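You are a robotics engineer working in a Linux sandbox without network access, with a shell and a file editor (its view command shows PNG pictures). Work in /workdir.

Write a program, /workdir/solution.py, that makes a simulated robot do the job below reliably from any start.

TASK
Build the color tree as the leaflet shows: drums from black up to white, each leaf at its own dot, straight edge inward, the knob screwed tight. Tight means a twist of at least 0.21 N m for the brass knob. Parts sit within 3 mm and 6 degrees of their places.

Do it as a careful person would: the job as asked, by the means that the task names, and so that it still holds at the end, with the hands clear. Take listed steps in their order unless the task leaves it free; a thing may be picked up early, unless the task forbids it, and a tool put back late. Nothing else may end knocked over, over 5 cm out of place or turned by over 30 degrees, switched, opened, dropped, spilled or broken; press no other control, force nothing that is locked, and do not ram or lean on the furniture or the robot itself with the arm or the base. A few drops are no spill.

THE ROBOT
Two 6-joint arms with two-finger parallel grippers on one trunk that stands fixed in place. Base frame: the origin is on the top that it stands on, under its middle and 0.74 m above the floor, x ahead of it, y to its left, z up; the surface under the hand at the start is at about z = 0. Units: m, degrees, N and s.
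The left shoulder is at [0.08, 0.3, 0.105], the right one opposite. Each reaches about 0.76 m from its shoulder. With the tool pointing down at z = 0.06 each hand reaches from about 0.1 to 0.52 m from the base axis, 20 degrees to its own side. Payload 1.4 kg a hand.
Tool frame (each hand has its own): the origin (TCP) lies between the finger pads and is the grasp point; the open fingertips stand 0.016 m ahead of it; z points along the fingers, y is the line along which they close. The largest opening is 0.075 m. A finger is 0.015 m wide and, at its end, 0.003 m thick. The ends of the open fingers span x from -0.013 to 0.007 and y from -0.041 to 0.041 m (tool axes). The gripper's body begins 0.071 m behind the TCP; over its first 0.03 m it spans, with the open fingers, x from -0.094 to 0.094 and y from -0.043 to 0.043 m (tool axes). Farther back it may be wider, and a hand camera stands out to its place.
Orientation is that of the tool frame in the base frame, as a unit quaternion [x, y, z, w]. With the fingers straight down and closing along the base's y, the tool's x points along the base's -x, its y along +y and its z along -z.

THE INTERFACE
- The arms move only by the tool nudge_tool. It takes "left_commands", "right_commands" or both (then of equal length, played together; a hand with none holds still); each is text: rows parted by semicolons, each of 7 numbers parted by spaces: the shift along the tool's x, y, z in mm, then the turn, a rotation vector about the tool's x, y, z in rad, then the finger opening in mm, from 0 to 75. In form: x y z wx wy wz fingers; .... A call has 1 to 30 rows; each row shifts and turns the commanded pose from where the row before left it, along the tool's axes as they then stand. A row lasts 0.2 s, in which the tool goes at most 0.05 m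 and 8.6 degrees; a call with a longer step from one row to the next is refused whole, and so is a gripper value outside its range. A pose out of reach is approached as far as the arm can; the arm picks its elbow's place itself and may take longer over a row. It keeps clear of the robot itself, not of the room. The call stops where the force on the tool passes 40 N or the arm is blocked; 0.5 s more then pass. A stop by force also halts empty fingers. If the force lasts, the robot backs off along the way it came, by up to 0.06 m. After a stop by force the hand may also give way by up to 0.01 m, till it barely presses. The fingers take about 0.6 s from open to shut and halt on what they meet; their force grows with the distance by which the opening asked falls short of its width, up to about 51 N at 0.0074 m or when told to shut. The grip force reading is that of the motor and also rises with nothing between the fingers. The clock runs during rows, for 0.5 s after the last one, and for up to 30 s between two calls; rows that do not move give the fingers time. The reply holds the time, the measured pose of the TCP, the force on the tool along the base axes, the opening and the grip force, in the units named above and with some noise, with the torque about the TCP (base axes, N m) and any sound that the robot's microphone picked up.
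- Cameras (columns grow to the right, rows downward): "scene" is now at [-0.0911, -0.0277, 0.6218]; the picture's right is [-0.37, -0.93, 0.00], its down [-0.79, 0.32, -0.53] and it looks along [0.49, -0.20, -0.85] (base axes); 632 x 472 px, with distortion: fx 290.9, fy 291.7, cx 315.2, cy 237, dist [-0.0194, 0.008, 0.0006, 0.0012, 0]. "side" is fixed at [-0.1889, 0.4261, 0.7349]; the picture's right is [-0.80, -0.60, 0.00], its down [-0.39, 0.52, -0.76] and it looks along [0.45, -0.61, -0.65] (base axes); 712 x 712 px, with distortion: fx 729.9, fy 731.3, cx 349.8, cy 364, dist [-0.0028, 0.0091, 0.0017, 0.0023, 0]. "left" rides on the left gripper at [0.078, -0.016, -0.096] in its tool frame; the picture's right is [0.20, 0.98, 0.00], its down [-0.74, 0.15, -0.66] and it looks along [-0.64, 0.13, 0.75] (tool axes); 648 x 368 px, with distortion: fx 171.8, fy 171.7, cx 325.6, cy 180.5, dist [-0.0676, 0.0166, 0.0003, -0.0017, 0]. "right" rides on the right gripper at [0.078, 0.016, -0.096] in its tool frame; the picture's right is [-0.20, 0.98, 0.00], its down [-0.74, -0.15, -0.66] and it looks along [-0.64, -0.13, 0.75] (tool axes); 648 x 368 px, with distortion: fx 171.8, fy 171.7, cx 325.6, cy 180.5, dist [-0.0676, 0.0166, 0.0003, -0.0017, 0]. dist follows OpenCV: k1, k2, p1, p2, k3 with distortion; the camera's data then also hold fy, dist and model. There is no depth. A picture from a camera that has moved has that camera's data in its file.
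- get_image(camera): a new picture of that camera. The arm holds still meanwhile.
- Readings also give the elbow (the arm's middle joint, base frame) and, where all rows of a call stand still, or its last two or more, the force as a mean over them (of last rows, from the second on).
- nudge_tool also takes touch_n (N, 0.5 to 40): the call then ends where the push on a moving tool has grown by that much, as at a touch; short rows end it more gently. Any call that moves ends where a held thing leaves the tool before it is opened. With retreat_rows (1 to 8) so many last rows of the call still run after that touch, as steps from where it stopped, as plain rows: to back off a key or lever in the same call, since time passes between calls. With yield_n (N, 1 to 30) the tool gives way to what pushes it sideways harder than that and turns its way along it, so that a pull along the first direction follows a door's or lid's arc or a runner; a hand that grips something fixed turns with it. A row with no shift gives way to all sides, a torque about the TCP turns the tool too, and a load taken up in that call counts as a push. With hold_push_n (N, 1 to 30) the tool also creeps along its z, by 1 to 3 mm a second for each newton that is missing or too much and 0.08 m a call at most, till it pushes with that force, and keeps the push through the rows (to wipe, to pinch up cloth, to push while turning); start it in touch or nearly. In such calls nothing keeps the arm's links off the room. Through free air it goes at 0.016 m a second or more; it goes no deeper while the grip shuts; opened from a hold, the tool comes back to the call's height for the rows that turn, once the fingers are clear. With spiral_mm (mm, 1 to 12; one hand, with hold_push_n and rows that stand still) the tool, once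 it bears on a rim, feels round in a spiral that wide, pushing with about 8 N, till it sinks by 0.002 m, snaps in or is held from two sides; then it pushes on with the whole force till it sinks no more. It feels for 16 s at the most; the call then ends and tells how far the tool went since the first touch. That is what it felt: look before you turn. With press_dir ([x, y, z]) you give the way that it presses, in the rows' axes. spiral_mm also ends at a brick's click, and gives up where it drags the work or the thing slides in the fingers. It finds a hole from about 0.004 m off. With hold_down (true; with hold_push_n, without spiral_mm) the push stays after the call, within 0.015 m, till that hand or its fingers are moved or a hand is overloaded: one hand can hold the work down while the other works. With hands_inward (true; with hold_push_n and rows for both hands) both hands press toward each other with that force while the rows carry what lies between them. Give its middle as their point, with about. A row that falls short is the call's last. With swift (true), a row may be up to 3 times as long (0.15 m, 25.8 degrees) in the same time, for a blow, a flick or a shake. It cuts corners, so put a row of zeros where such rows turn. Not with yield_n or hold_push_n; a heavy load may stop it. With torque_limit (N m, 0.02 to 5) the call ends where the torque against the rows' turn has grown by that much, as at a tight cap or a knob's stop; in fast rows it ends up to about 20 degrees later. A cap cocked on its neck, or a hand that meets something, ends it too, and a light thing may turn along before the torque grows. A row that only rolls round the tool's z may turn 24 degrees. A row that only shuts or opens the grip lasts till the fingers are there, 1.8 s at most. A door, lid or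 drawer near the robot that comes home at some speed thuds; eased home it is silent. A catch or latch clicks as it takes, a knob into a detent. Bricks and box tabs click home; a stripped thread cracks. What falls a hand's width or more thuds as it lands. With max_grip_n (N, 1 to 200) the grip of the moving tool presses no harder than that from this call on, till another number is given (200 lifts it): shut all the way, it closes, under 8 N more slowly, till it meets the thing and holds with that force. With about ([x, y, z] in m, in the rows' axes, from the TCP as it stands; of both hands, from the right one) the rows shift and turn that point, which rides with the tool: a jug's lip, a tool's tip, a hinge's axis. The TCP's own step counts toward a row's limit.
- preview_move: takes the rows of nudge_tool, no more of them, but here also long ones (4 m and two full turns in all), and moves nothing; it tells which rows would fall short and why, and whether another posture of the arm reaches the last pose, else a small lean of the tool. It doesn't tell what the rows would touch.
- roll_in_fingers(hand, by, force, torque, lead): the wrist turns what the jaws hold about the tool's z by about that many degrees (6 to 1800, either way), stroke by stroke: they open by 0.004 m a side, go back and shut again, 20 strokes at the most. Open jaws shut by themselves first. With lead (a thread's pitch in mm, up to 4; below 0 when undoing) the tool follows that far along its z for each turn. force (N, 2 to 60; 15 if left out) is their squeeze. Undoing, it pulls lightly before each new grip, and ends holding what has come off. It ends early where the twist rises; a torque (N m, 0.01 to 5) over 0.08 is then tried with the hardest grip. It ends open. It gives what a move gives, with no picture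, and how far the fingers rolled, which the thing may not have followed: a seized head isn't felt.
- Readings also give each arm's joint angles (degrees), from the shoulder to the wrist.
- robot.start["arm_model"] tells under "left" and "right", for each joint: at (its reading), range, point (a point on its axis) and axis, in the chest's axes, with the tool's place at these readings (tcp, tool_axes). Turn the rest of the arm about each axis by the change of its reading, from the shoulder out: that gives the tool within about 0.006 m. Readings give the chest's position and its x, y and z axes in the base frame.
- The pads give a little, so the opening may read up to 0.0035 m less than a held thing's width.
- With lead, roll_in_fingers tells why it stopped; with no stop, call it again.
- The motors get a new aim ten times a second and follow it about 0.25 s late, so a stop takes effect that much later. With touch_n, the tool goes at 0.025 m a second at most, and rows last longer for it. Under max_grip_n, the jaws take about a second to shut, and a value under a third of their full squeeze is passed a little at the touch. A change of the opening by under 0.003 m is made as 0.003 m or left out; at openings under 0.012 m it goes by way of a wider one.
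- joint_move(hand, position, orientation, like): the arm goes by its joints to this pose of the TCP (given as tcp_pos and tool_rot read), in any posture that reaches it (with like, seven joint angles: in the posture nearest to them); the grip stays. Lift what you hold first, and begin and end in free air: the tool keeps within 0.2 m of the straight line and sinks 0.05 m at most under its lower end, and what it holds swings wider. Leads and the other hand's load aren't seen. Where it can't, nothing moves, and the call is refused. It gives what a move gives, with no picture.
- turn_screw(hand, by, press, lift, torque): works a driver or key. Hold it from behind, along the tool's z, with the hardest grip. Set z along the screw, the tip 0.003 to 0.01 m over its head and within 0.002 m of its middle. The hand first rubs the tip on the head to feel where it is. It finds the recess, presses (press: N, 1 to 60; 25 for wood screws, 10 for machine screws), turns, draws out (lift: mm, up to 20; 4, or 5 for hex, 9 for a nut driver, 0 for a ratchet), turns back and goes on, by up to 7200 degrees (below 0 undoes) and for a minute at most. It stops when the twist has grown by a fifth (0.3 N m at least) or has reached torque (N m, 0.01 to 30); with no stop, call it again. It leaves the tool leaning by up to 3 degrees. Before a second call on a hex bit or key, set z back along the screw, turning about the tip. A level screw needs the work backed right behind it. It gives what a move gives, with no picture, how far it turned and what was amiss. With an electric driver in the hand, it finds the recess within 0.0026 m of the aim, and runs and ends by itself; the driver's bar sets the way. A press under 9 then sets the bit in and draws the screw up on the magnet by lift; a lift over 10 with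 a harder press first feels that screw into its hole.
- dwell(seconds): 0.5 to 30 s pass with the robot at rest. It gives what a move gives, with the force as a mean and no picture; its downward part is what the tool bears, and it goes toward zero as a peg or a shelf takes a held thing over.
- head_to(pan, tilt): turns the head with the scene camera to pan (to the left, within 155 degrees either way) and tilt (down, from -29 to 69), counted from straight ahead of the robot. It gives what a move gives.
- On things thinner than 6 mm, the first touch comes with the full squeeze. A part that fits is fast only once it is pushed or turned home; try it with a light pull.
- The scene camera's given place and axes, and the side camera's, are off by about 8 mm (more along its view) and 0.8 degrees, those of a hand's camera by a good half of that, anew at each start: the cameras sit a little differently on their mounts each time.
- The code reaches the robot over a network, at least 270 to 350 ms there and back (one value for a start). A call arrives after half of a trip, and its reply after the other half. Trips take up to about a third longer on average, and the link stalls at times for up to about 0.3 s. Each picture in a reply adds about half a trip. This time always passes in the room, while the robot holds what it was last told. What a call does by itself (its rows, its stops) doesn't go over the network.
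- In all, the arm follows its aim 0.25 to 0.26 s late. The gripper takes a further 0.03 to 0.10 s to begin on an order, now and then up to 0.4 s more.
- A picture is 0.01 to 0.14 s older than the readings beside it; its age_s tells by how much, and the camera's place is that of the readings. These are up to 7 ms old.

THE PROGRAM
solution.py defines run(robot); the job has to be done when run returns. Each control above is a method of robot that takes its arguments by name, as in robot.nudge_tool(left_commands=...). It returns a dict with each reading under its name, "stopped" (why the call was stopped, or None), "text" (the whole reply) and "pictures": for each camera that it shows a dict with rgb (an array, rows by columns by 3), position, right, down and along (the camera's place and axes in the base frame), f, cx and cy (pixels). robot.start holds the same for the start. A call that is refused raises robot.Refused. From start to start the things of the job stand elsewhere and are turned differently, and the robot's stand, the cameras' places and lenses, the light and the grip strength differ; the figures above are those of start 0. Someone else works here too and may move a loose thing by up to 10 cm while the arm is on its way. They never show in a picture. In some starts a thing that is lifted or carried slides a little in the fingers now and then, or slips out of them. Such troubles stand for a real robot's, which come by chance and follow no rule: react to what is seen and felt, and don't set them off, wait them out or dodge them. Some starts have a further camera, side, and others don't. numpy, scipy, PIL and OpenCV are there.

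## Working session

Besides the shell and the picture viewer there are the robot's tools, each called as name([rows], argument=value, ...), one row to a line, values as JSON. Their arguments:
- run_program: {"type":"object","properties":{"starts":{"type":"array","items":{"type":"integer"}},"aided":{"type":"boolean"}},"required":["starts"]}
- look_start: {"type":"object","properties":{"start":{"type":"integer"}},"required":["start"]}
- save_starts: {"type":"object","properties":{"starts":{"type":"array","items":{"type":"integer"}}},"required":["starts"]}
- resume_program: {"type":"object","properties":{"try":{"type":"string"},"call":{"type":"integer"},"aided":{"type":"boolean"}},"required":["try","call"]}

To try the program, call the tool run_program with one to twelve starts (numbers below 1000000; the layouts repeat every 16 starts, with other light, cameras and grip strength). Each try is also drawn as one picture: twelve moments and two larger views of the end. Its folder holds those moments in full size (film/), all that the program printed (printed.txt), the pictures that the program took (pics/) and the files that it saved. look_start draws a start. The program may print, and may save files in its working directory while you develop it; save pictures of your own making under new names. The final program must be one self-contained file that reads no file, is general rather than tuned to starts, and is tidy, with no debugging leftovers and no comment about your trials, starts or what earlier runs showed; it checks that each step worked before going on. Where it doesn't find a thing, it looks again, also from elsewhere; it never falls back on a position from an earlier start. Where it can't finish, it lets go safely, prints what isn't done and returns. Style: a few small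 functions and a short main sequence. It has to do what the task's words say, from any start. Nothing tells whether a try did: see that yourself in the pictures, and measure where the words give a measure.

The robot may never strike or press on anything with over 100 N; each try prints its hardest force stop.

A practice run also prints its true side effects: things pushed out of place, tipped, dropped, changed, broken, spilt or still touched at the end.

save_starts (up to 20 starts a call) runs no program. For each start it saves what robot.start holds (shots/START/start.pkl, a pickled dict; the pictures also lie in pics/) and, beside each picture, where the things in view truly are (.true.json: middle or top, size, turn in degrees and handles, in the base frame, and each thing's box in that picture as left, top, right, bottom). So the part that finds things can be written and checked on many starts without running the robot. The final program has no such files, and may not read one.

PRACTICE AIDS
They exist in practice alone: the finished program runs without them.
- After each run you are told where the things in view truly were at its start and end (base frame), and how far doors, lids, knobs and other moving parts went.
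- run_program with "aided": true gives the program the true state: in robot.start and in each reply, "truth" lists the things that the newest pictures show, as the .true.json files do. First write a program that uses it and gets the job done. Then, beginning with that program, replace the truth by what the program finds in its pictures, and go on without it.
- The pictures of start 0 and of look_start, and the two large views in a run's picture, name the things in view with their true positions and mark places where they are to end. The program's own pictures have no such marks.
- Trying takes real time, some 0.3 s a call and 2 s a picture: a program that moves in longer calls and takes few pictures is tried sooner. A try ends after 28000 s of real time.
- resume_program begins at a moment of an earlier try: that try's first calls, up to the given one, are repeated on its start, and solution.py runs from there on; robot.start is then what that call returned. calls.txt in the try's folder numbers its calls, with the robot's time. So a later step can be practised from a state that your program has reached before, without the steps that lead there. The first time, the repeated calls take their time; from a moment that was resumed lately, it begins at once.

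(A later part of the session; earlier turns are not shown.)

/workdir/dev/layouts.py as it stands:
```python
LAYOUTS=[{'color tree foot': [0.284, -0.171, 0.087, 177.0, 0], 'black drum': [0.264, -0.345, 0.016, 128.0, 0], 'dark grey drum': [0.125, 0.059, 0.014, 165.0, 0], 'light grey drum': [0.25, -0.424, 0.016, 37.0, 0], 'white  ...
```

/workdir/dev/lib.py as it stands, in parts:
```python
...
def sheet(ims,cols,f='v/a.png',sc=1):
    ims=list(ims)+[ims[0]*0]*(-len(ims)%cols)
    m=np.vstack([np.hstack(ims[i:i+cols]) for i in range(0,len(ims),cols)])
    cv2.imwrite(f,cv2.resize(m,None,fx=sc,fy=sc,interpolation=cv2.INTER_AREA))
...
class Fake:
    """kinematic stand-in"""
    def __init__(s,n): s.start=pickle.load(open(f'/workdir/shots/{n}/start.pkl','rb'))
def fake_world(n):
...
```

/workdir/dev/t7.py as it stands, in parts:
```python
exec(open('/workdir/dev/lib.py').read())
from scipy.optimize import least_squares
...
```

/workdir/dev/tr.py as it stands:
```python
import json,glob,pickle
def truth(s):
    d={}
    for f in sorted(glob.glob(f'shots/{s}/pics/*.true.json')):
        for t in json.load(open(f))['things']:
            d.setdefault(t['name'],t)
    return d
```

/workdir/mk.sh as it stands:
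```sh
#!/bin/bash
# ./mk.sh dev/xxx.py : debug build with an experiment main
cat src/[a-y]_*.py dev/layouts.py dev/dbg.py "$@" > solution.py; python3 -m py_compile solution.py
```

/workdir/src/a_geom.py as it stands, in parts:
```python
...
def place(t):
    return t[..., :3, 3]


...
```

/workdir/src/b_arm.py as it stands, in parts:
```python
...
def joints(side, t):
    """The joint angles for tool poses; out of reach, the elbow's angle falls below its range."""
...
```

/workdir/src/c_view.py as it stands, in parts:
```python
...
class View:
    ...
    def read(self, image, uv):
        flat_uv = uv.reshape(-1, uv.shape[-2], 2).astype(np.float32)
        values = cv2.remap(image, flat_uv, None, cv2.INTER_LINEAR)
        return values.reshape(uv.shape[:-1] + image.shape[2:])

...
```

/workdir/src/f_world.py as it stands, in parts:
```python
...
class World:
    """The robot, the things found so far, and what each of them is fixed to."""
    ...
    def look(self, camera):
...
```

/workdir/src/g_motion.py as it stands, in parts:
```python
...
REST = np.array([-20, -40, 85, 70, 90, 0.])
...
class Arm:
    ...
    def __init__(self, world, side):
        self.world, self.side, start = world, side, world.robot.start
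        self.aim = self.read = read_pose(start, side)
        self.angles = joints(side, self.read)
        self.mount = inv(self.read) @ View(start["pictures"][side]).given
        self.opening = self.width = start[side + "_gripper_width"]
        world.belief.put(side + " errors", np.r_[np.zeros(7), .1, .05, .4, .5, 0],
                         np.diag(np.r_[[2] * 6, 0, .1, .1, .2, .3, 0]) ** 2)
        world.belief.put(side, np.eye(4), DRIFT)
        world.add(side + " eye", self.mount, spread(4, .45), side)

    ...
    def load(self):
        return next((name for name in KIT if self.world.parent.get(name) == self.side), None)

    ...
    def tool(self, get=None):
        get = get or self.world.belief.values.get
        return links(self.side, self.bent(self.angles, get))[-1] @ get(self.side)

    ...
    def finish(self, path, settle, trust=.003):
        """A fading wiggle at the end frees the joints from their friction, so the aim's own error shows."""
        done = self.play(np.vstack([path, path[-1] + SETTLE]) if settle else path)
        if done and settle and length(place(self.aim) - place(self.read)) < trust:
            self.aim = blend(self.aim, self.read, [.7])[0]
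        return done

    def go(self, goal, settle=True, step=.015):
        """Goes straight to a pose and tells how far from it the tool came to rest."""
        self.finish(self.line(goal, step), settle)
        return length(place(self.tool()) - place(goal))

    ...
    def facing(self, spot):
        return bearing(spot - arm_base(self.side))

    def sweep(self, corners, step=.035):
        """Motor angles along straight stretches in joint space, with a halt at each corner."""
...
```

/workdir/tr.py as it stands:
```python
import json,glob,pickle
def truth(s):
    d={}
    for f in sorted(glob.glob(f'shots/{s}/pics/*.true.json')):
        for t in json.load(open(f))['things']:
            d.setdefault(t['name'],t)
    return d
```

```bash
cd /workdir
cat > /tmp/a.py <<'E'
exec(open('dev/lib.py').read())
ims=[]
for n in range(16):
    p=pickle.load(open(f'shots/{n}/start.pkl','rb'))['pictures']['scene']
    im=cv2.resize(p['rgb'][...,::-1],(480,358),interpolation=cv2.INTER_AREA);cv2.putText(im,str(n),(4,16),0,.6,(0,255,255),2);ims.append(im)
sheet(ims,4)
E
python3 /tmp/a.py
```

```text
(no output)
```

View /workdir/v/a.png

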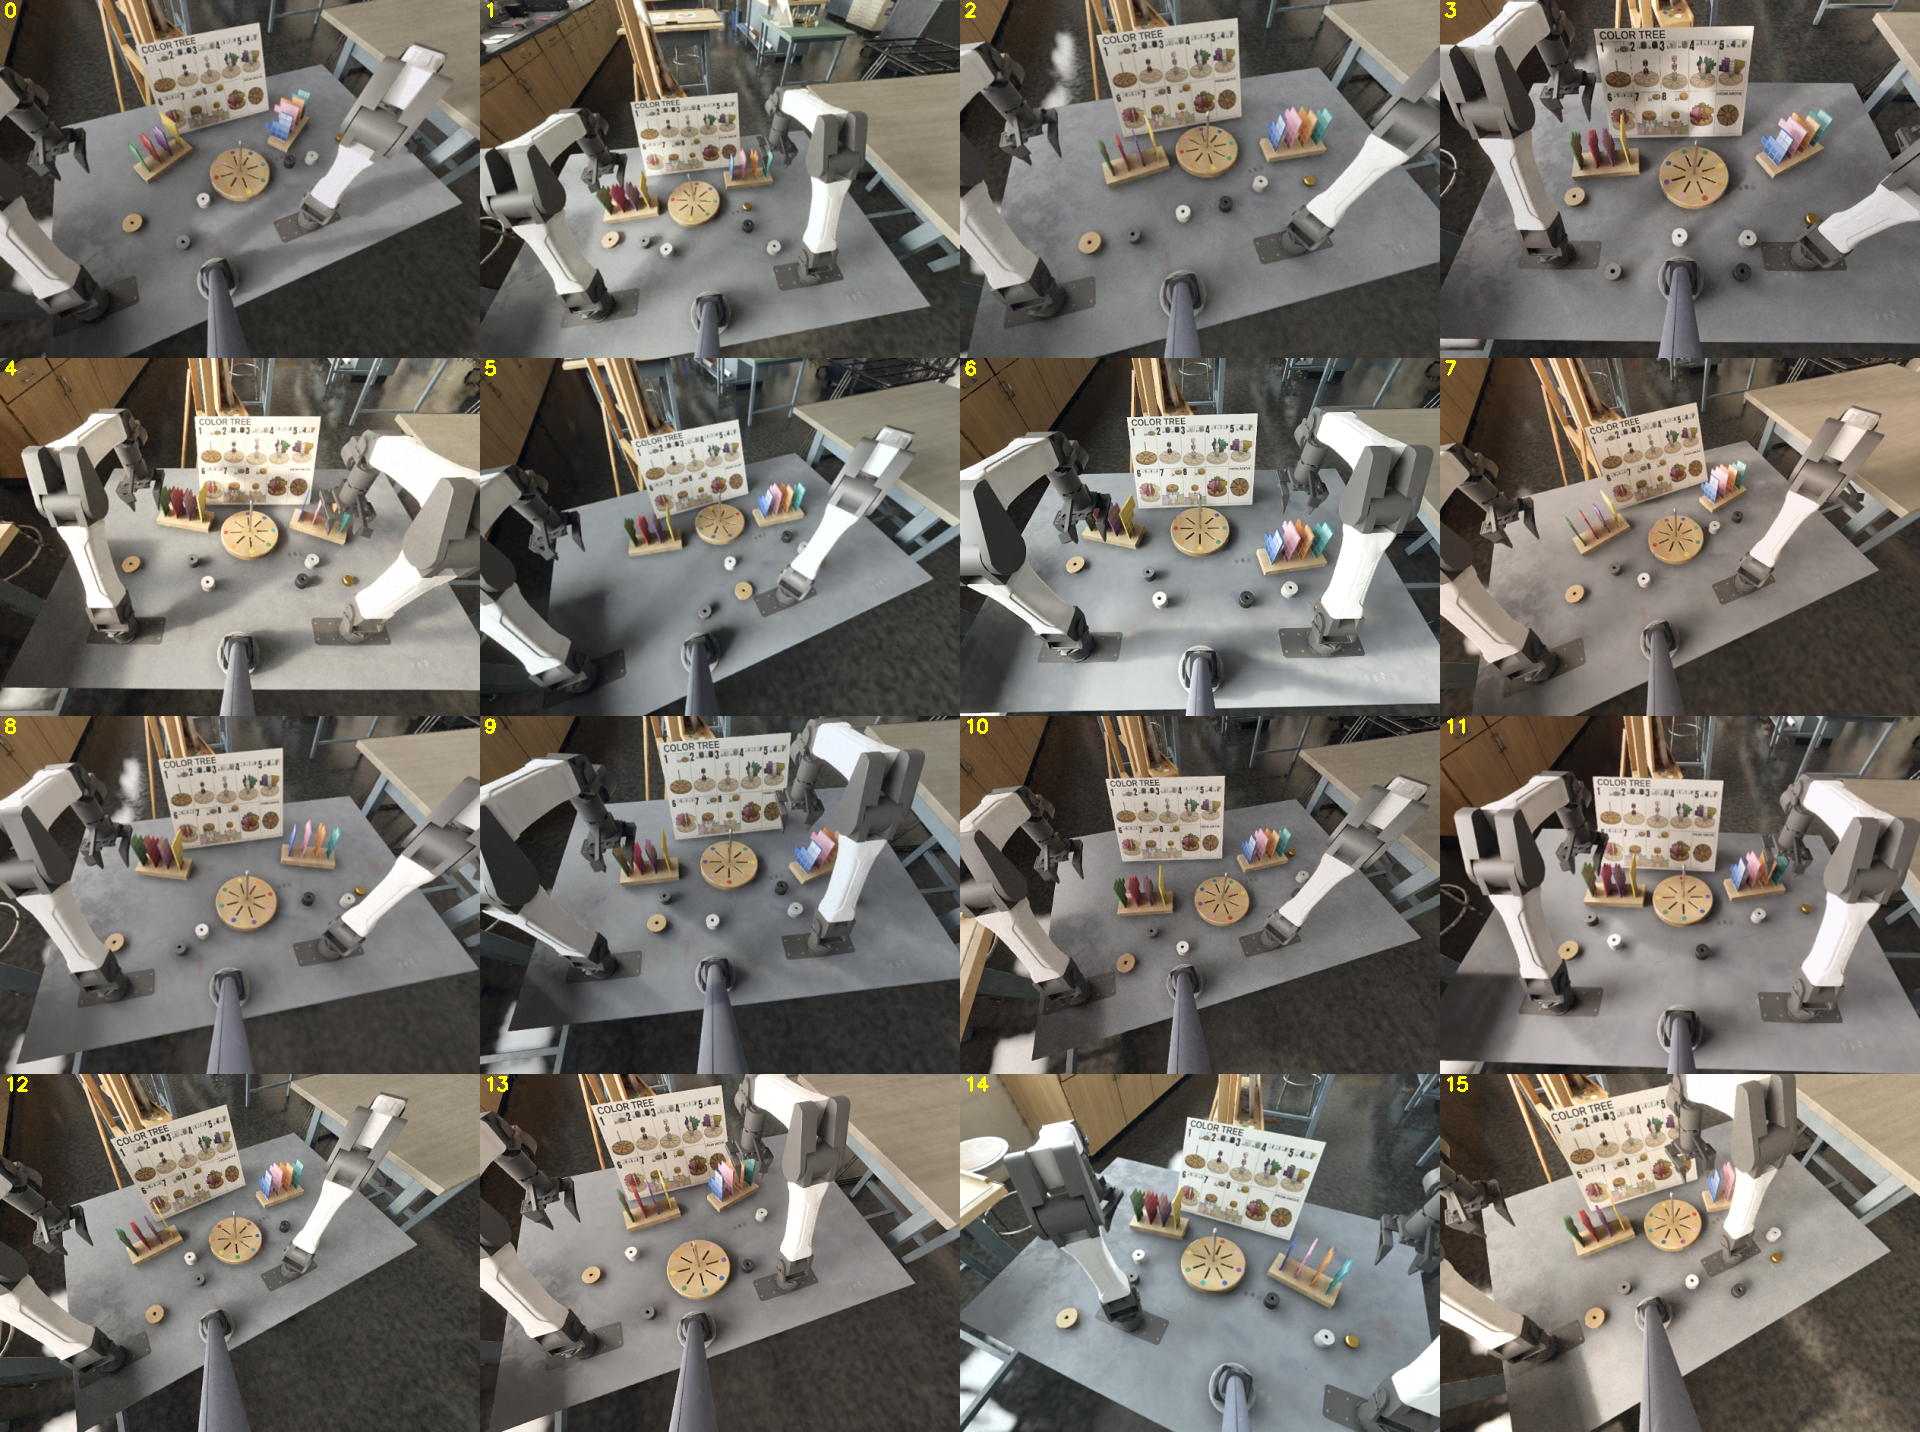

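```bash
cd /workdir && cat > /tmp/a.py <<'E'
exec(open('dev/lib.py').read())
for n in range(16):
    T={}
    for f in glob.glob(f'shots/{n}/pics/*.true.json'):
        d=json.load(open(f))
        for t in d['things']: T.setdefault(t['name'],t)
    st=pickle.load(open(f'shots/{n}/start.pkl','rb'))
    l=T.get('leaflet');L=LAYOUTS[n]
    print(n,'leaflet',l and (l['centre'],l['size'],l['yaw']),'foot',L['color tree foot'][:2],'red',L['red hue leaf'][:2],L['red hue leaf'][3],'pink',L['pink hue leaf'][:2],L['pink hue leaf'][3],np.round(st['left_tcp_pos'],2),np.round(st['right_tcp_pos'],2),sorted(set(T)-set(L)-{'leaflet','leaf holder'}))
E
python3 /tmp/a.py
cat > dev/x5.py <<'E'
@guarded
def run(robot):
    world=World(robot)
    for arm in world.arms.values():
        spot=place(arm.tool())
        arm.go(tool(spot+.12*Z,arm.facing(spot),35),settle=False,step=.03)
    for k,(j1,pan) in enumerate(((-20,0),(25,-20),(-65,20))):
        for arm in world.arms.values():
            arm.finish(arm.sweep([joints(arm.side,arm.aim),np.r_[j1,REST[1:]]]),True,.03)
        robot.head_to(pan=pan,tilt=62)
        for c in ('scene','left','right'): world.look(c)
E
./mk.sh dev/x5.py
```

```text
0 leaflet None foot [0.284, -0.171] red [0.444, 0.08] 24.0 pink [0.404, -0.387] 34.0 [0.4  0.29 0.11] [ 0.16 -0.54  0.13] []
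1 leaflet None foot [0.361, 0.021] red [0.387, 0.277] 2.0 pink [0.472, -0.186] -1.0 [0.39 0.3  0.11] [ 0.4  -0.29  0.12] []
2 leaflet None foot [0.401, -0.156] red [0.408, 0.096] 8.0 pink [0.376, -0.408] -2.0 [0.4  0.29 0.12] [ 0.19 -0.63  0.13] []
3 leaflet None foot [0.281, -0.037] red [0.34, 0.24] 7.0 pink [0.369, -0.297] 30.0 [0.4  0.29 0.13] [ 0.2  -0.53  0.15] []
4 leaflet None foot [0.375, -0.037] red [0.471, 0.211] -12.0 pink [0.44, -0.269] -23.0 [0.4  0.29 0.12] [ 0.3  -0.3   0.13] []
5 leaflet None foot [0.412, -0.213] red [0.438, 0.064] -11.0 pink [0.394, -0.433] -7.0 [0.39 0.29 0.12] [ 0.18 -0.62  0.12] []
6 leaflet None foot [0.414, -0.006] red [0.441, 0.301] -15.0 pink [0.318, -0.256] 8.0 [0.31 0.3  0.13] [ 0.4  -0.29  0.12] []
7 leaflet None foot [0.294, -0.16] red [0.427, 0.111] 16.0 pink [0.434, -0.392] 14.0 [0.4  0.29 0.12] [ 0.19 -0.62  0.13] []
8 leaflet None foot [0.253, -0.093] red [0.481, 0.186] -19.0 pink [0.433, -0.34] -18.0 [0.4  0.3  0.12] [ 0.19 -0.62  0.13] []
9 leaflet None foot [0.361, -0.081] red [0.379, 0.21] 2.0 pink [0.341, -0.361] 19.0 [0.3  0.24 0.13] [ 0.4  -0.29  0.12] []
10 leaflet None foot [0.24, -0.192] red [0.324, 0.093] -11.0 pink [0.405, -0.394] 1.0 [0.4  0.3  0.12] [ 0.19 -0.62  0.12] []
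11 leaflet None foot [0.378, -0.003] red [0.411, 0.238] 0.0 pink [0.457, -0.22] 12.0 [0.4  0.3  0.12] [ 0.4  -0.29  0.12] []
12 leaflet None foot [0.255, -0.187] red [0.39, 0.115] 6.0 pink [0.404, -0.439] -2.0 [0.4  0.29 0.12] [ 0.19 -0.63  0.13] []
13 leaflet None foot [0.182, -0.054] red [0.457, 0.076] 4.0 pink [0.46, -0.233] 18.0 [0.4  0.29 0.12] [ 0.39 -0.29  0.13] []
14 leaflet None foot [0.304, 0.154] red [0.408, 0.408] 6.0 pink [0.375, -0.093] -13.0 [0.24 0.5  0.12] [ 0.4  -0.3   0.12] []
15 leaflet None foot [0.249, -0.181] red [0.333, 0.067] -3.0 pink [0.283, -0.405] -15.0 [0.4  0.29 0.13] [ 0.31 -0.3   0.13] []
```

run_program(starts=[16,17,18,19,20,21,22,23], aided=true)

```text
start 16: the program ran to its end; ended at 45 s after 20 calls; force stops 0; side effects: none; picture: runs/013_start16/film.png
truly, at the start (base frame, m): color tree foot middle [0.284, -0.171, 0.087], turned 177.0 degrees; black drum middle [0.264, -0.345, 0.016], turned 128.0 degrees; dark grey drum middle [0.125, 0.059, 0.014], turned 165.0 degrees; light grey drum middle [0.25, -0.424, 0.016], turned 37.0 degrees; white drum middle [0.23, -0.03, 0.015], turned 175.0 degrees; green hue leaf middle [0.425, 0.122, 0.075], turned 24.0 degrees; red hue leaf middle [0.444, 0.08, 0.076], turned 24.0 degrees; purple hue leaf middle [0.463, 0.039, 0.076], turned 24.0 degrees; yellow hue leaf middle [0.482, -0.003, 0.075], turned 24.0 degrees; blue hue leaf middle [0.376, -0.348, 0.076], turned 35.0 degrees; pink hue leaf middle [0.404, -0.387, 0.075], turned 34.0 degrees; orange hue leaf middle [0.43, -0.423, 0.075], turned 35.0 degrees; teal hue leaf middle [0.448, -0.467, 0.075], turned 35.0 degrees; top disc middle [0.238, 0.185, 0.007], turned -54.0 degrees; brass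 knob middle [0.296, -0.579, 0.009], turned 91.0 degrees; leaf holder middle [0.434, 0.051, 0.012], turned -66.0 degrees
truly, at the end (base frame, m): color tree foot middle [0.284, -0.171, 0.087], turned 177.0 degrees; black drum middle [0.264, -0.345, 0.016], turned 128.0 degrees; dark grey drum middle [0.125, 0.059, 0.014], turned 165.0 degrees; light grey drum middle [0.25, -0.424, 0.016], turned 37.0 degrees; white drum middle [0.23, -0.03, 0.015], turned 175.0 degrees; green hue leaf middle [0.425, 0.122, 0.075], turned 24.0 degrees; red hue leaf middle [0.444, 0.08, 0.076], turned 24.0 degrees; purple hue leaf middle [0.463, 0.039, 0.076], turned 24.0 degrees; yellow hue leaf middle [0.482, -0.003, 0.075], turned 24.0 degrees; blue hue leaf middle [0.376, -0.348, 0.076], turned 35.0 degrees; pink hue leaf middle [0.404, -0.387, 0.075], turned 34.0 degrees; orange hue leaf middle [0.43, -0.423, 0.075], turned 35.0 degrees; teal hue leaf middle [0.448, -0.467, 0.075], turned 35.0 degrees; top disc middle [0.238, 0.185, 0.007], turned -54.0 degrees; brass knob middle [0.296, -0.579, 0.009], turned 91.0 degrees; set square middle [0.069, 0.619, 0.187], turned 104.0 degrees
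[41s c17] cpu 0.628

start 17: the program ran to its end; ended at 42 s after 20 calls; force stops 0; side effects: none; picture: runs/013_start17/film.png
truly, at the start (base frame, m): color tree foot middle [0.361, 0.021, 0.087], turned 168.0 degrees; black drum middle [0.231, -0.156, 0.016], turned 64.0 degrees; dark grey drum middle [0.227, 0.193, 0.014], turned -80.0 degrees; light grey drum middle [0.145, -0.219, 0.016], turned 146.0 degrees; white drum middle [0.188, 0.12, 0.015], turned -34.0 degrees; green hue leaf middle [0.386, 0.323, 0.075], turned 2.0 degrees; red hue leaf middle [0.387, 0.277, 0.076], turned 2.0 degrees; purple hue leaf middle [0.389, 0.231, 0.076], turned 2.0 degrees; yellow hue leaf middle [0.391, 0.185, 0.075], turned 2.0 degrees; blue hue leaf middle [0.472, -0.14, 0.076], turned -1.0 degrees; pink hue leaf middle [0.472, -0.186, 0.075], turned -1.0 degrees; orange hue leaf middle [0.471, -0.232, 0.075], turned -1.0 degrees; teal hue leaf middle [0.46, -0.283, 0.075], turned -1.0 degrees; top disc middle [0.256, 0.312, 0.007], turned 62.0 degrees; brass knob middle [0.313, -0.173, 0.009], turned -155.0 degrees; leaf holder middle [0.367, 0.253, 0.012], turned -88.0 degrees
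truly, at the end (base frame, m): color tree foot middle [0.361, 0.021, 0.087], turned 168.0 degrees; black drum middle [0.231, -0.156, 0.016], turned 64.0 degrees; dark grey drum middle [0.227, 0.193, 0.014], turned -80.0 degrees; light grey drum middle [0.145, -0.219, 0.016], turned 146.0 degrees; white drum middle [0.188, 0.12, 0.015], turned -34.0 degrees; green hue leaf middle [0.386, 0.323, 0.075], turned 2.0 degrees; red hue leaf middle [0.387, 0.277, 0.076], turned 2.0 degrees; purple hue leaf middle [0.389, 0.231, 0.076], turned 2.0 degrees; yellow hue leaf middle [0.391, 0.185, 0.075], turned 2.0 degrees; blue hue leaf middle [0.472, -0.14, 0.076], turned -1.0 degrees; pink hue leaf middle [0.472, -0.186, 0.075], turned -1.0 degrees; orange hue leaf middle [0.471, -0.232, 0.075], turned -1.0 degrees; teal hue leaf middle [0.46, -0.283, 0.075], turned -1.0 degrees; top disc middle [0.256, 0.312, 0.007], turned 62.0 degrees; brass knob middle [0.313, -0.173, 0.009], turned -155.0 degrees; set square middle [0.069, 0.819, 0.187], turned 104.0 degrees
[39s c17] cpu 0.557

start 18: the program ran to its end; ended at 43 s after 20 calls; force stops 0; side effects: none; picture: runs/013_start18/film.png
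truly, at the start (base frame, m): color tree foot middle [0.401, -0.156, 0.087], turned 179.0 degrees; black drum middle [0.2, -0.158, 0.016], turned -107.0 degrees; dark grey drum middle [0.168, 0.097, 0.014], turned 144.0 degrees; light grey drum middle [0.24, -0.275, 0.016], turned -3.0 degrees; white drum middle [0.2, -0.039, 0.015], turned -178.0 degrees; green hue leaf middle [0.401, 0.142, 0.075], turned 8.0 degrees; red hue leaf middle [0.408, 0.096, 0.076], turned 8.0 degrees; purple hue leaf middle [0.414, 0.051, 0.076], turned 8.0 degrees; yellow hue leaf middle [0.421, 0.005, 0.075], turned 8.0 degrees; blue hue leaf middle [0.378, -0.362, 0.076], turned -2.0 degrees; pink hue leaf middle [0.376, -0.408, 0.075], turned -2.0 degrees; orange hue leaf middle [0.374, -0.454, 0.075], turned -2.0 degrees; teal hue leaf middle [0.361, -0.499, 0.075], turned -2.0 degrees; top disc middle [0.177, 0.209, 0.007], turned 155.0 degrees; brass knob middle [0.219, -0.423, 0.009], turned -82.0 degrees; leaf holder middle [0.39, 0.071, 0.012], turned -82.0 degrees
truly, at the end (base frame, m): color tree foot middle [0.401, -0.156, 0.087], turned 179.0 degrees; black drum middle [0.2, -0.158, 0.016], turned -107.0 degrees; dark grey drum middle [0.168, 0.097, 0.014], turned 144.0 degrees; light grey drum middle [0.24, -0.275, 0.016], turned -3.0 degrees; white drum middle [0.2, -0.039, 0.015], turned -178.0 degrees; green hue leaf middle [0.401, 0.142, 0.075], turned 8.0 degrees; red hue leaf middle [0.408, 0.096, 0.076], turned 8.0 degrees; purple hue leaf middle [0.414, 0.051, 0.076], turned 8.0 degrees; yellow hue leaf middle [0.421, 0.005, 0.075], turned 8.0 degrees; blue hue leaf middle [0.378, -0.362, 0.076], turned -2.0 degrees; pink hue leaf middle [0.376, -0.408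, 0.075], turned -2.0 degrees; orange hue leaf middle [0.374, -0.454, 0.075], turned -2.0 degrees; teal hue leaf middle [0.361, -0.499, 0.075], turned -2.0 degrees; top disc middle [0.177, 0.209, 0.007], turned 155.0 degrees; brass knob middle [0.219, -0.423, 0.009], turned -82.0 degrees; set square middle [0.069, 0.669, 0.187], turned 104.0 degrees
[40s c17] cpu 0.552

start 19: the program ran to its end; ended at 43 s after 20 calls; force stops 0; side effects: none; picture: runs/013_start19/film.png
truly, at the start (base frame, m): color tree foot middle [0.281, -0.037, 0.087], turned -70.0 degrees; black drum middle [0.018, -0.141, 0.016], turned 93.0 degrees; dark grey drum middle [0.017, 0.156, 0.014], turned 24.0 degrees; light grey drum middle [0.096, -0.165, 0.016], turned -121.0 degrees; white drum middle [0.101, 0.003, 0.015], turned 148.0 degrees; green hue leaf middle [0.336, 0.287, 0.075], turned 6.0 degrees; red hue leaf middle [0.34, 0.241, 0.076], turned 6.0 degrees; purple hue leaf middle [0.345, 0.201, 0.076], turned 6.0 degrees; yellow hue leaf middle [0.35, 0.156, 0.075], turned 6.0 degrees; blue hue leaf middle [0.346, -0.257, 0.076], turned 30.0 degrees; pink hue leaf middle [0.369, -0.297, 0.075], turned 30.0 degrees; orange hue leaf middle [0.391, -0.337, 0.075], turned 30.0 degrees; teal hue leaf middle [0.405, -0.382, 0.075], turned 30.0 degrees; top disc middle [0.215, 0.293, 0.007], turned -141.0 degrees; brass knob middle [0.152, -0.342, 0.009], turned -82.0 degrees; leaf holder middle [0.322, 0.222, 0.012], turned -84.0 degrees
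truly, at the end (base frame, m): color tree foot middle [0.281, -0.037, 0.087], turned -70.0 degrees; black drum middle [0.018, -0.141, 0.016], turned 93.0 degrees; dark grey drum middle [0.017, 0.156, 0.014], turned 24.0 degrees; light grey drum middle [0.096, -0.165, 0.016], turned -121.0 degrees; white drum middle [0.101, 0.003, 0.015], turned 148.0 degrees; green hue leaf middle [0.336, 0.287, 0.075], turned 6.0 degrees; red hue leaf middle [0.34, 0.241, 0.076], turned 6.0 degrees; purple hue leaf middle [0.345, 0.201, 0.076], turned 6.0 degrees; yellow hue leaf middle [0.35, 0.156, 0.075], turned 6.0 degrees; blue hue leaf middle [0.346, -0.257, 0.076], turned 30.0 degrees; pink hue leaf middle [0.369, -0.297, 0.075], turned 30.0 degrees; orange hue leaf middle [0.391, -0.337, 0.075], turned 30.0 degrees; teal hue leaf middle [0.405, -0.382, 0.075], turned 30.0 degrees; top disc middle [0.215, 0.293, 0.007], turned -141.0 degrees; brass knob middle [0.152, -0.342, 0.009], turned -82.0 degrees; set square middle [0.019, 0.769, 0.187], turned 104.0 degrees
[39s c17] cpu 0.571

start 20: the program ran to its end; ended at 42 s after 20 calls; force stops 0; side effects: none; picture: runs/013_start20/film.png
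truly, at the start (base frame, m): color tree foot middle [0.375, -0.037, 0.087], turned -177.0 degrees; black drum middle [0.198, -0.189, 0.016], turned -34.0 degrees; dark grey drum middle [0.266, 0.145, 0.014], turned -94.0 degrees; light grey drum middle [0.265, -0.23, 0.016], turned 171.0 degrees; white drum middle [0.189, 0.09, 0.015], turned 33.0 degrees; green hue leaf middle [0.48, 0.256, 0.075], turned -12.0 degrees; red hue leaf middle [0.471, 0.211, 0.076], turned -12.0 degrees; purple hue leaf middle [0.461, 0.166, 0.076], turned -12.0 degrees; yellow hue leaf middle [0.452, 0.121, 0.075], turned -12.0 degrees; blue hue leaf middle [0.457, -0.226, 0.076], turned -23.0 degrees; pink hue leaf middle [0.44, -0.269, 0.075], turned -23.0 degrees; orange hue leaf middle [0.422, -0.311, 0.075], turned -23.0 degrees; teal hue leaf middle [0.394, -0.349, 0.075], turned -23.0 degrees; top disc middle [0.255, 0.34, 0.007], turned -93.0 degrees; brass knob middle [0.203, -0.331, 0.009], turned -13.0 degrees; leaf holder middle [0.445, 0.192, 0.012], turned -102.0 degrees
truly, at the end (base frame, m): color tree foot middle [0.375, -0.037, 0.087], turned -177.0 degrees; black drum middle [0.198, -0.189, 0.016], turned -34.0 degrees; dark grey drum middle [0.266, 0.145, 0.014], turned -94.0 degrees; light grey drum middle [0.265, -0.23, 0.016], turned 171.0 degrees; white drum middle [0.189, 0.09, 0.015], turned 33.0 degrees; green hue leaf middle [0.48, 0.256, 0.075], turned -12.0 degrees; red hue leaf middle [0.471, 0.211, 0.076], turned -12.0 degrees; purple hue leaf middle [0.461, 0.166, 0.076], turned -12.0 degrees; yellow hue leaf middle [0.452, 0.121, 0.075], turned -12.0 degrees; blue hue leaf middle [0.457, -0.226, 0.076], turned -23.0 degrees; pink hue leaf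 middle [0.44, -0.269, 0.075], turned -23.0 degrees; orange hue leaf middle [0.422, -0.311, 0.075], turned -23.0 degrees; teal hue leaf middle [0.394, -0.349, 0.075], turned -23.0 degrees; top disc middle [0.255, 0.34, 0.007], turned -93.0 degrees; brass knob middle [0.203, -0.331, 0.009], turned -13.0 degrees; set square middle [0.069, 0.769, 0.187], turned 104.0 degrees
[38s c17] cpu 0.624

start 21: the program ran to its end; ended at 44 s after 20 calls; force stops 0; side effects: none; picture: runs/013_start21/film.png
truly, at the start (base frame, m): color tree foot middle [0.412, -0.213, 0.087], turned 6.0 degrees; black drum middle [0.252, -0.422, 0.016], turned 137.0 degrees; dark grey drum middle [0.101, -0.044, 0.014], turned 120.0 degrees; light grey drum middle [0.185, -0.45, 0.016], turned 172.0 degrees; white drum middle [0.227, -0.179, 0.015], turned 14.0 degrees; green hue leaf middle [0.448, 0.109, 0.075], turned -11.0 degrees; red hue leaf middle [0.438, 0.064, 0.076], turned -11.0 degrees; purple hue leaf middle [0.43, 0.018, 0.076], turned -11.0 degrees; yellow hue leaf middle [0.421, -0.027, 0.075], turned -11.0 degrees; blue hue leaf middle [0.399, -0.387, 0.076], turned -7.0 degrees; pink hue leaf middle [0.394, -0.433, 0.075], turned -7.0 degrees; orange hue leaf middle [0.389, -0.479, 0.075], turned -7.0 degrees; teal hue leaf middle [0.373, -0.523, 0.075], turned -7.0 degrees; top disc middle [0.122, -0.181, 0.007], turned -138.0 degrees; brass knob middle [0.116, -0.474, 0.009], turned -137.0 degrees; leaf holder middle [0.413, 0.045, 0.012], turned -101.0 degrees
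truly, at the end (base frame, m): color tree foot middle [0.412, -0.213, 0.087], turned 6.0 degrees; black drum middle [0.252, -0.422, 0.016], turned 137.0 degrees; dark grey drum middle [0.101, -0.044, 0.014], turned 120.0 degrees; light grey drum middle [0.185, -0.45, 0.016], turned 172.0 degrees; white drum middle [0.227, -0.179, 0.015], turned 14.0 degrees; green hue leaf middle [0.448, 0.109, 0.075], turned -11.0 degrees; red hue leaf middle [0.438, 0.064, 0.076], turned -11.0 degrees; purple hue leaf middle [0.43, 0.018, 0.076], turned -11.0 degrees; yellow hue leaf middle [0.421, -0.027, 0.075], turned -11.0 degrees; blue hue leaf middle [0.399, -0.387, 0.076], turned -7.0 degrees; pink hue leaf middle [0.394, -0.433, 0.075], turned -7.0 degrees; orange hue leaf middle [0.389, -0.479, 0.075], turned -7.0 degrees; teal hue leaf middle [0.373, -0.523, 0.075], turned -7.0 degrees; top disc middle [0.122, -0.181, 0.007], turned -138.0 degrees; brass knob middle [0.116, -0.474, 0.009], turned -137.0 degrees; set square middle [0.069, 0.619, 0.187], turned 104.0 degrees
[41s c17] cpu 0.625

start 22: the program ran to its end; ended at 42 s after 20 calls; force stops 0; side effects: none; picture: runs/013_start22/film.png
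truly, at the start (base frame, m): color tree foot middle [0.414, -0.006, 0.087], turned 179.0 degrees; black drum middle [0.168, -0.127, 0.016], turned 113.0 degrees; dark grey drum middle [0.254, 0.148, 0.014], turned -54.0 degrees; light grey drum middle [0.194, -0.25, 0.016], turned -49.0 degrees; white drum middle [0.173, 0.108, 0.015], turned -77.0 degrees; green hue leaf middle [0.453, 0.345, 0.075], turned -15.0 degrees; red hue leaf middle [0.441, 0.301, 0.076], turned -15.0 degrees; purple hue leaf middle [0.429, 0.256, 0.076], turned -15.0 degrees; yellow hue leaf middle [0.418, 0.212, 0.075], turned -15.0 degrees; blue hue leaf middle [0.311, -0.211, 0.076], turned 8.0 degrees; pink hue leaf middle [0.318, -0.256, 0.075], turned 8.0 degrees; orange hue leaf middle [0.324, -0.301, 0.075], turned 7.0 degrees; teal hue leaf middle [0.32, -0.348, 0.075], turned 8.0 degrees; top disc middle [0.294, 0.379, 0.007], turned 65.0 degrees; brass knob middle [0.141, -0.324, 0.009], turned 60.0 degrees; leaf holder middle [0.3, -0.282, 0.012], turned -82.0 degrees
truly, at the end (base frame, m): color tree foot middle [0.414, -0.006, 0.087], turned 179.0 degrees; black drum middle [0.168, -0.127, 0.016], turned 113.0 degrees; dark grey drum middle [0.254, 0.148, 0.014], turned -54.0 degrees; light grey drum middle [0.194, -0.25, 0.016], turned -49.0 degrees; white drum middle [0.173, 0.108, 0.015], turned -77.0 degrees; green hue leaf middle [0.453, 0.345, 0.075], turned -15.0 degrees; red hue leaf middle [0.441, 0.301, 0.076], turned -15.0 degrees; purple hue leaf middle [0.429, 0.256, 0.076], turned -15.0 degrees; yellow hue leaf middle [0.418, 0.212, 0.075], turned -15.0 degrees; blue hue leaf middle [0.311, -0.211, 0.076], turned 8.0 degrees; pink hue leaf middle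 [0.318, -0.256, 0.075], turned 8.0 degrees; orange hue leaf middle [0.324, -0.301, 0.075], turned 7.0 degrees; teal hue leaf middle [0.32, -0.348, 0.075], turned 8.0 degrees; top disc middle [0.294, 0.379, 0.007], turned 65.0 degrees; brass knob middle [0.141, -0.324, 0.009], turned 60.0 degrees; set square middle [0.069, 0.819, 0.187], turned 104.0 degrees
[38s c17] cpu 0.630

start 23: the program ran to its end; ended at 44 s after 20 calls; force stops 0; side effects: none; picture: runs/013_start23/film.png
truly, at the start (base frame, m): color tree foot middle [0.294, -0.16, 0.087], turned -176.0 degrees; black drum middle [0.294, -0.411, 0.016], turned 91.0 degrees; dark grey drum middle [0.255, 0.068, 0.014], turned 175.0 degrees; light grey drum middle [0.282, -0.307, 0.016], turned -97.0 degrees; white drum middle [0.184, -0.009, 0.015], turned 32.0 degrees; green hue leaf middle [0.415, 0.155, 0.075], turned 16.0 degrees; red hue leaf middle [0.427, 0.111, 0.076], turned 16.0 degrees; purple hue leaf middle [0.44, 0.067, 0.076], turned 16.0 degrees; yellow hue leaf middle [0.453, 0.023, 0.075], turned 16.0 degrees; blue hue leaf middle [0.423, -0.348, 0.076], turned 14.0 degrees; pink hue leaf middle [0.434, -0.392, 0.075], turned 14.0 degrees; orange hue leaf middle [0.445, -0.437, 0.075], turned 14.0 degrees; teal hue leaf middle [0.446, -0.484, 0.075], turned 14.0 degrees; top disc middle [0.223, 0.202, 0.007], turned -86.0 degrees; brass knob middle [0.14, -0.479, 0.009], turned -39.0 degrees; leaf holder middle [0.413, 0.083, 0.012], turned -74.0 degrees
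truly, at the end (base frame, m): color tree foot middle [0.294, -0.16, 0.087], turned -176.0 degrees; black drum middle [0.294, -0.411, 0.016], turned 91.0 degrees; dark grey drum middle [0.255, 0.068, 0.014], turned 175.0 degrees; light grey drum middle [0.282, -0.307, 0.016], turned -97.0 degrees; white drum middle [0.184, -0.009, 0.015], turned 32.0 degrees; green hue leaf middle [0.415, 0.155, 0.075], turned 16.0 degrees; red hue leaf middle [0.427, 0.111, 0.076], turned 16.0 degrees; purple hue leaf middle [0.44, 0.067, 0.076], turned 16.0 degrees; yellow hue leaf middle [0.453, 0.023, 0.075], turned 16.0 degrees; blue hue leaf middle [0.423, -0.348, 0.076], turned 14.0 degrees; pink hue leaf middle [0.434, -0.392, 0.075], turned 14.0 degrees; orange hue leaf middle [0.445, -0.437, 0.075], turned 14.0 degrees; teal hue leaf middle [0.446, -0.484, 0.075], turned 14.0 degrees; top disc middle [0.223, 0.202, 0.007], turned -86.0 degrees; brass knob middle [0.14, -0.479, 0.009], turned -39.0 degrees; set square middle [0.069, 0.669, 0.187], turned 104.0 degrees
[41s c17] cpu 0.602
```

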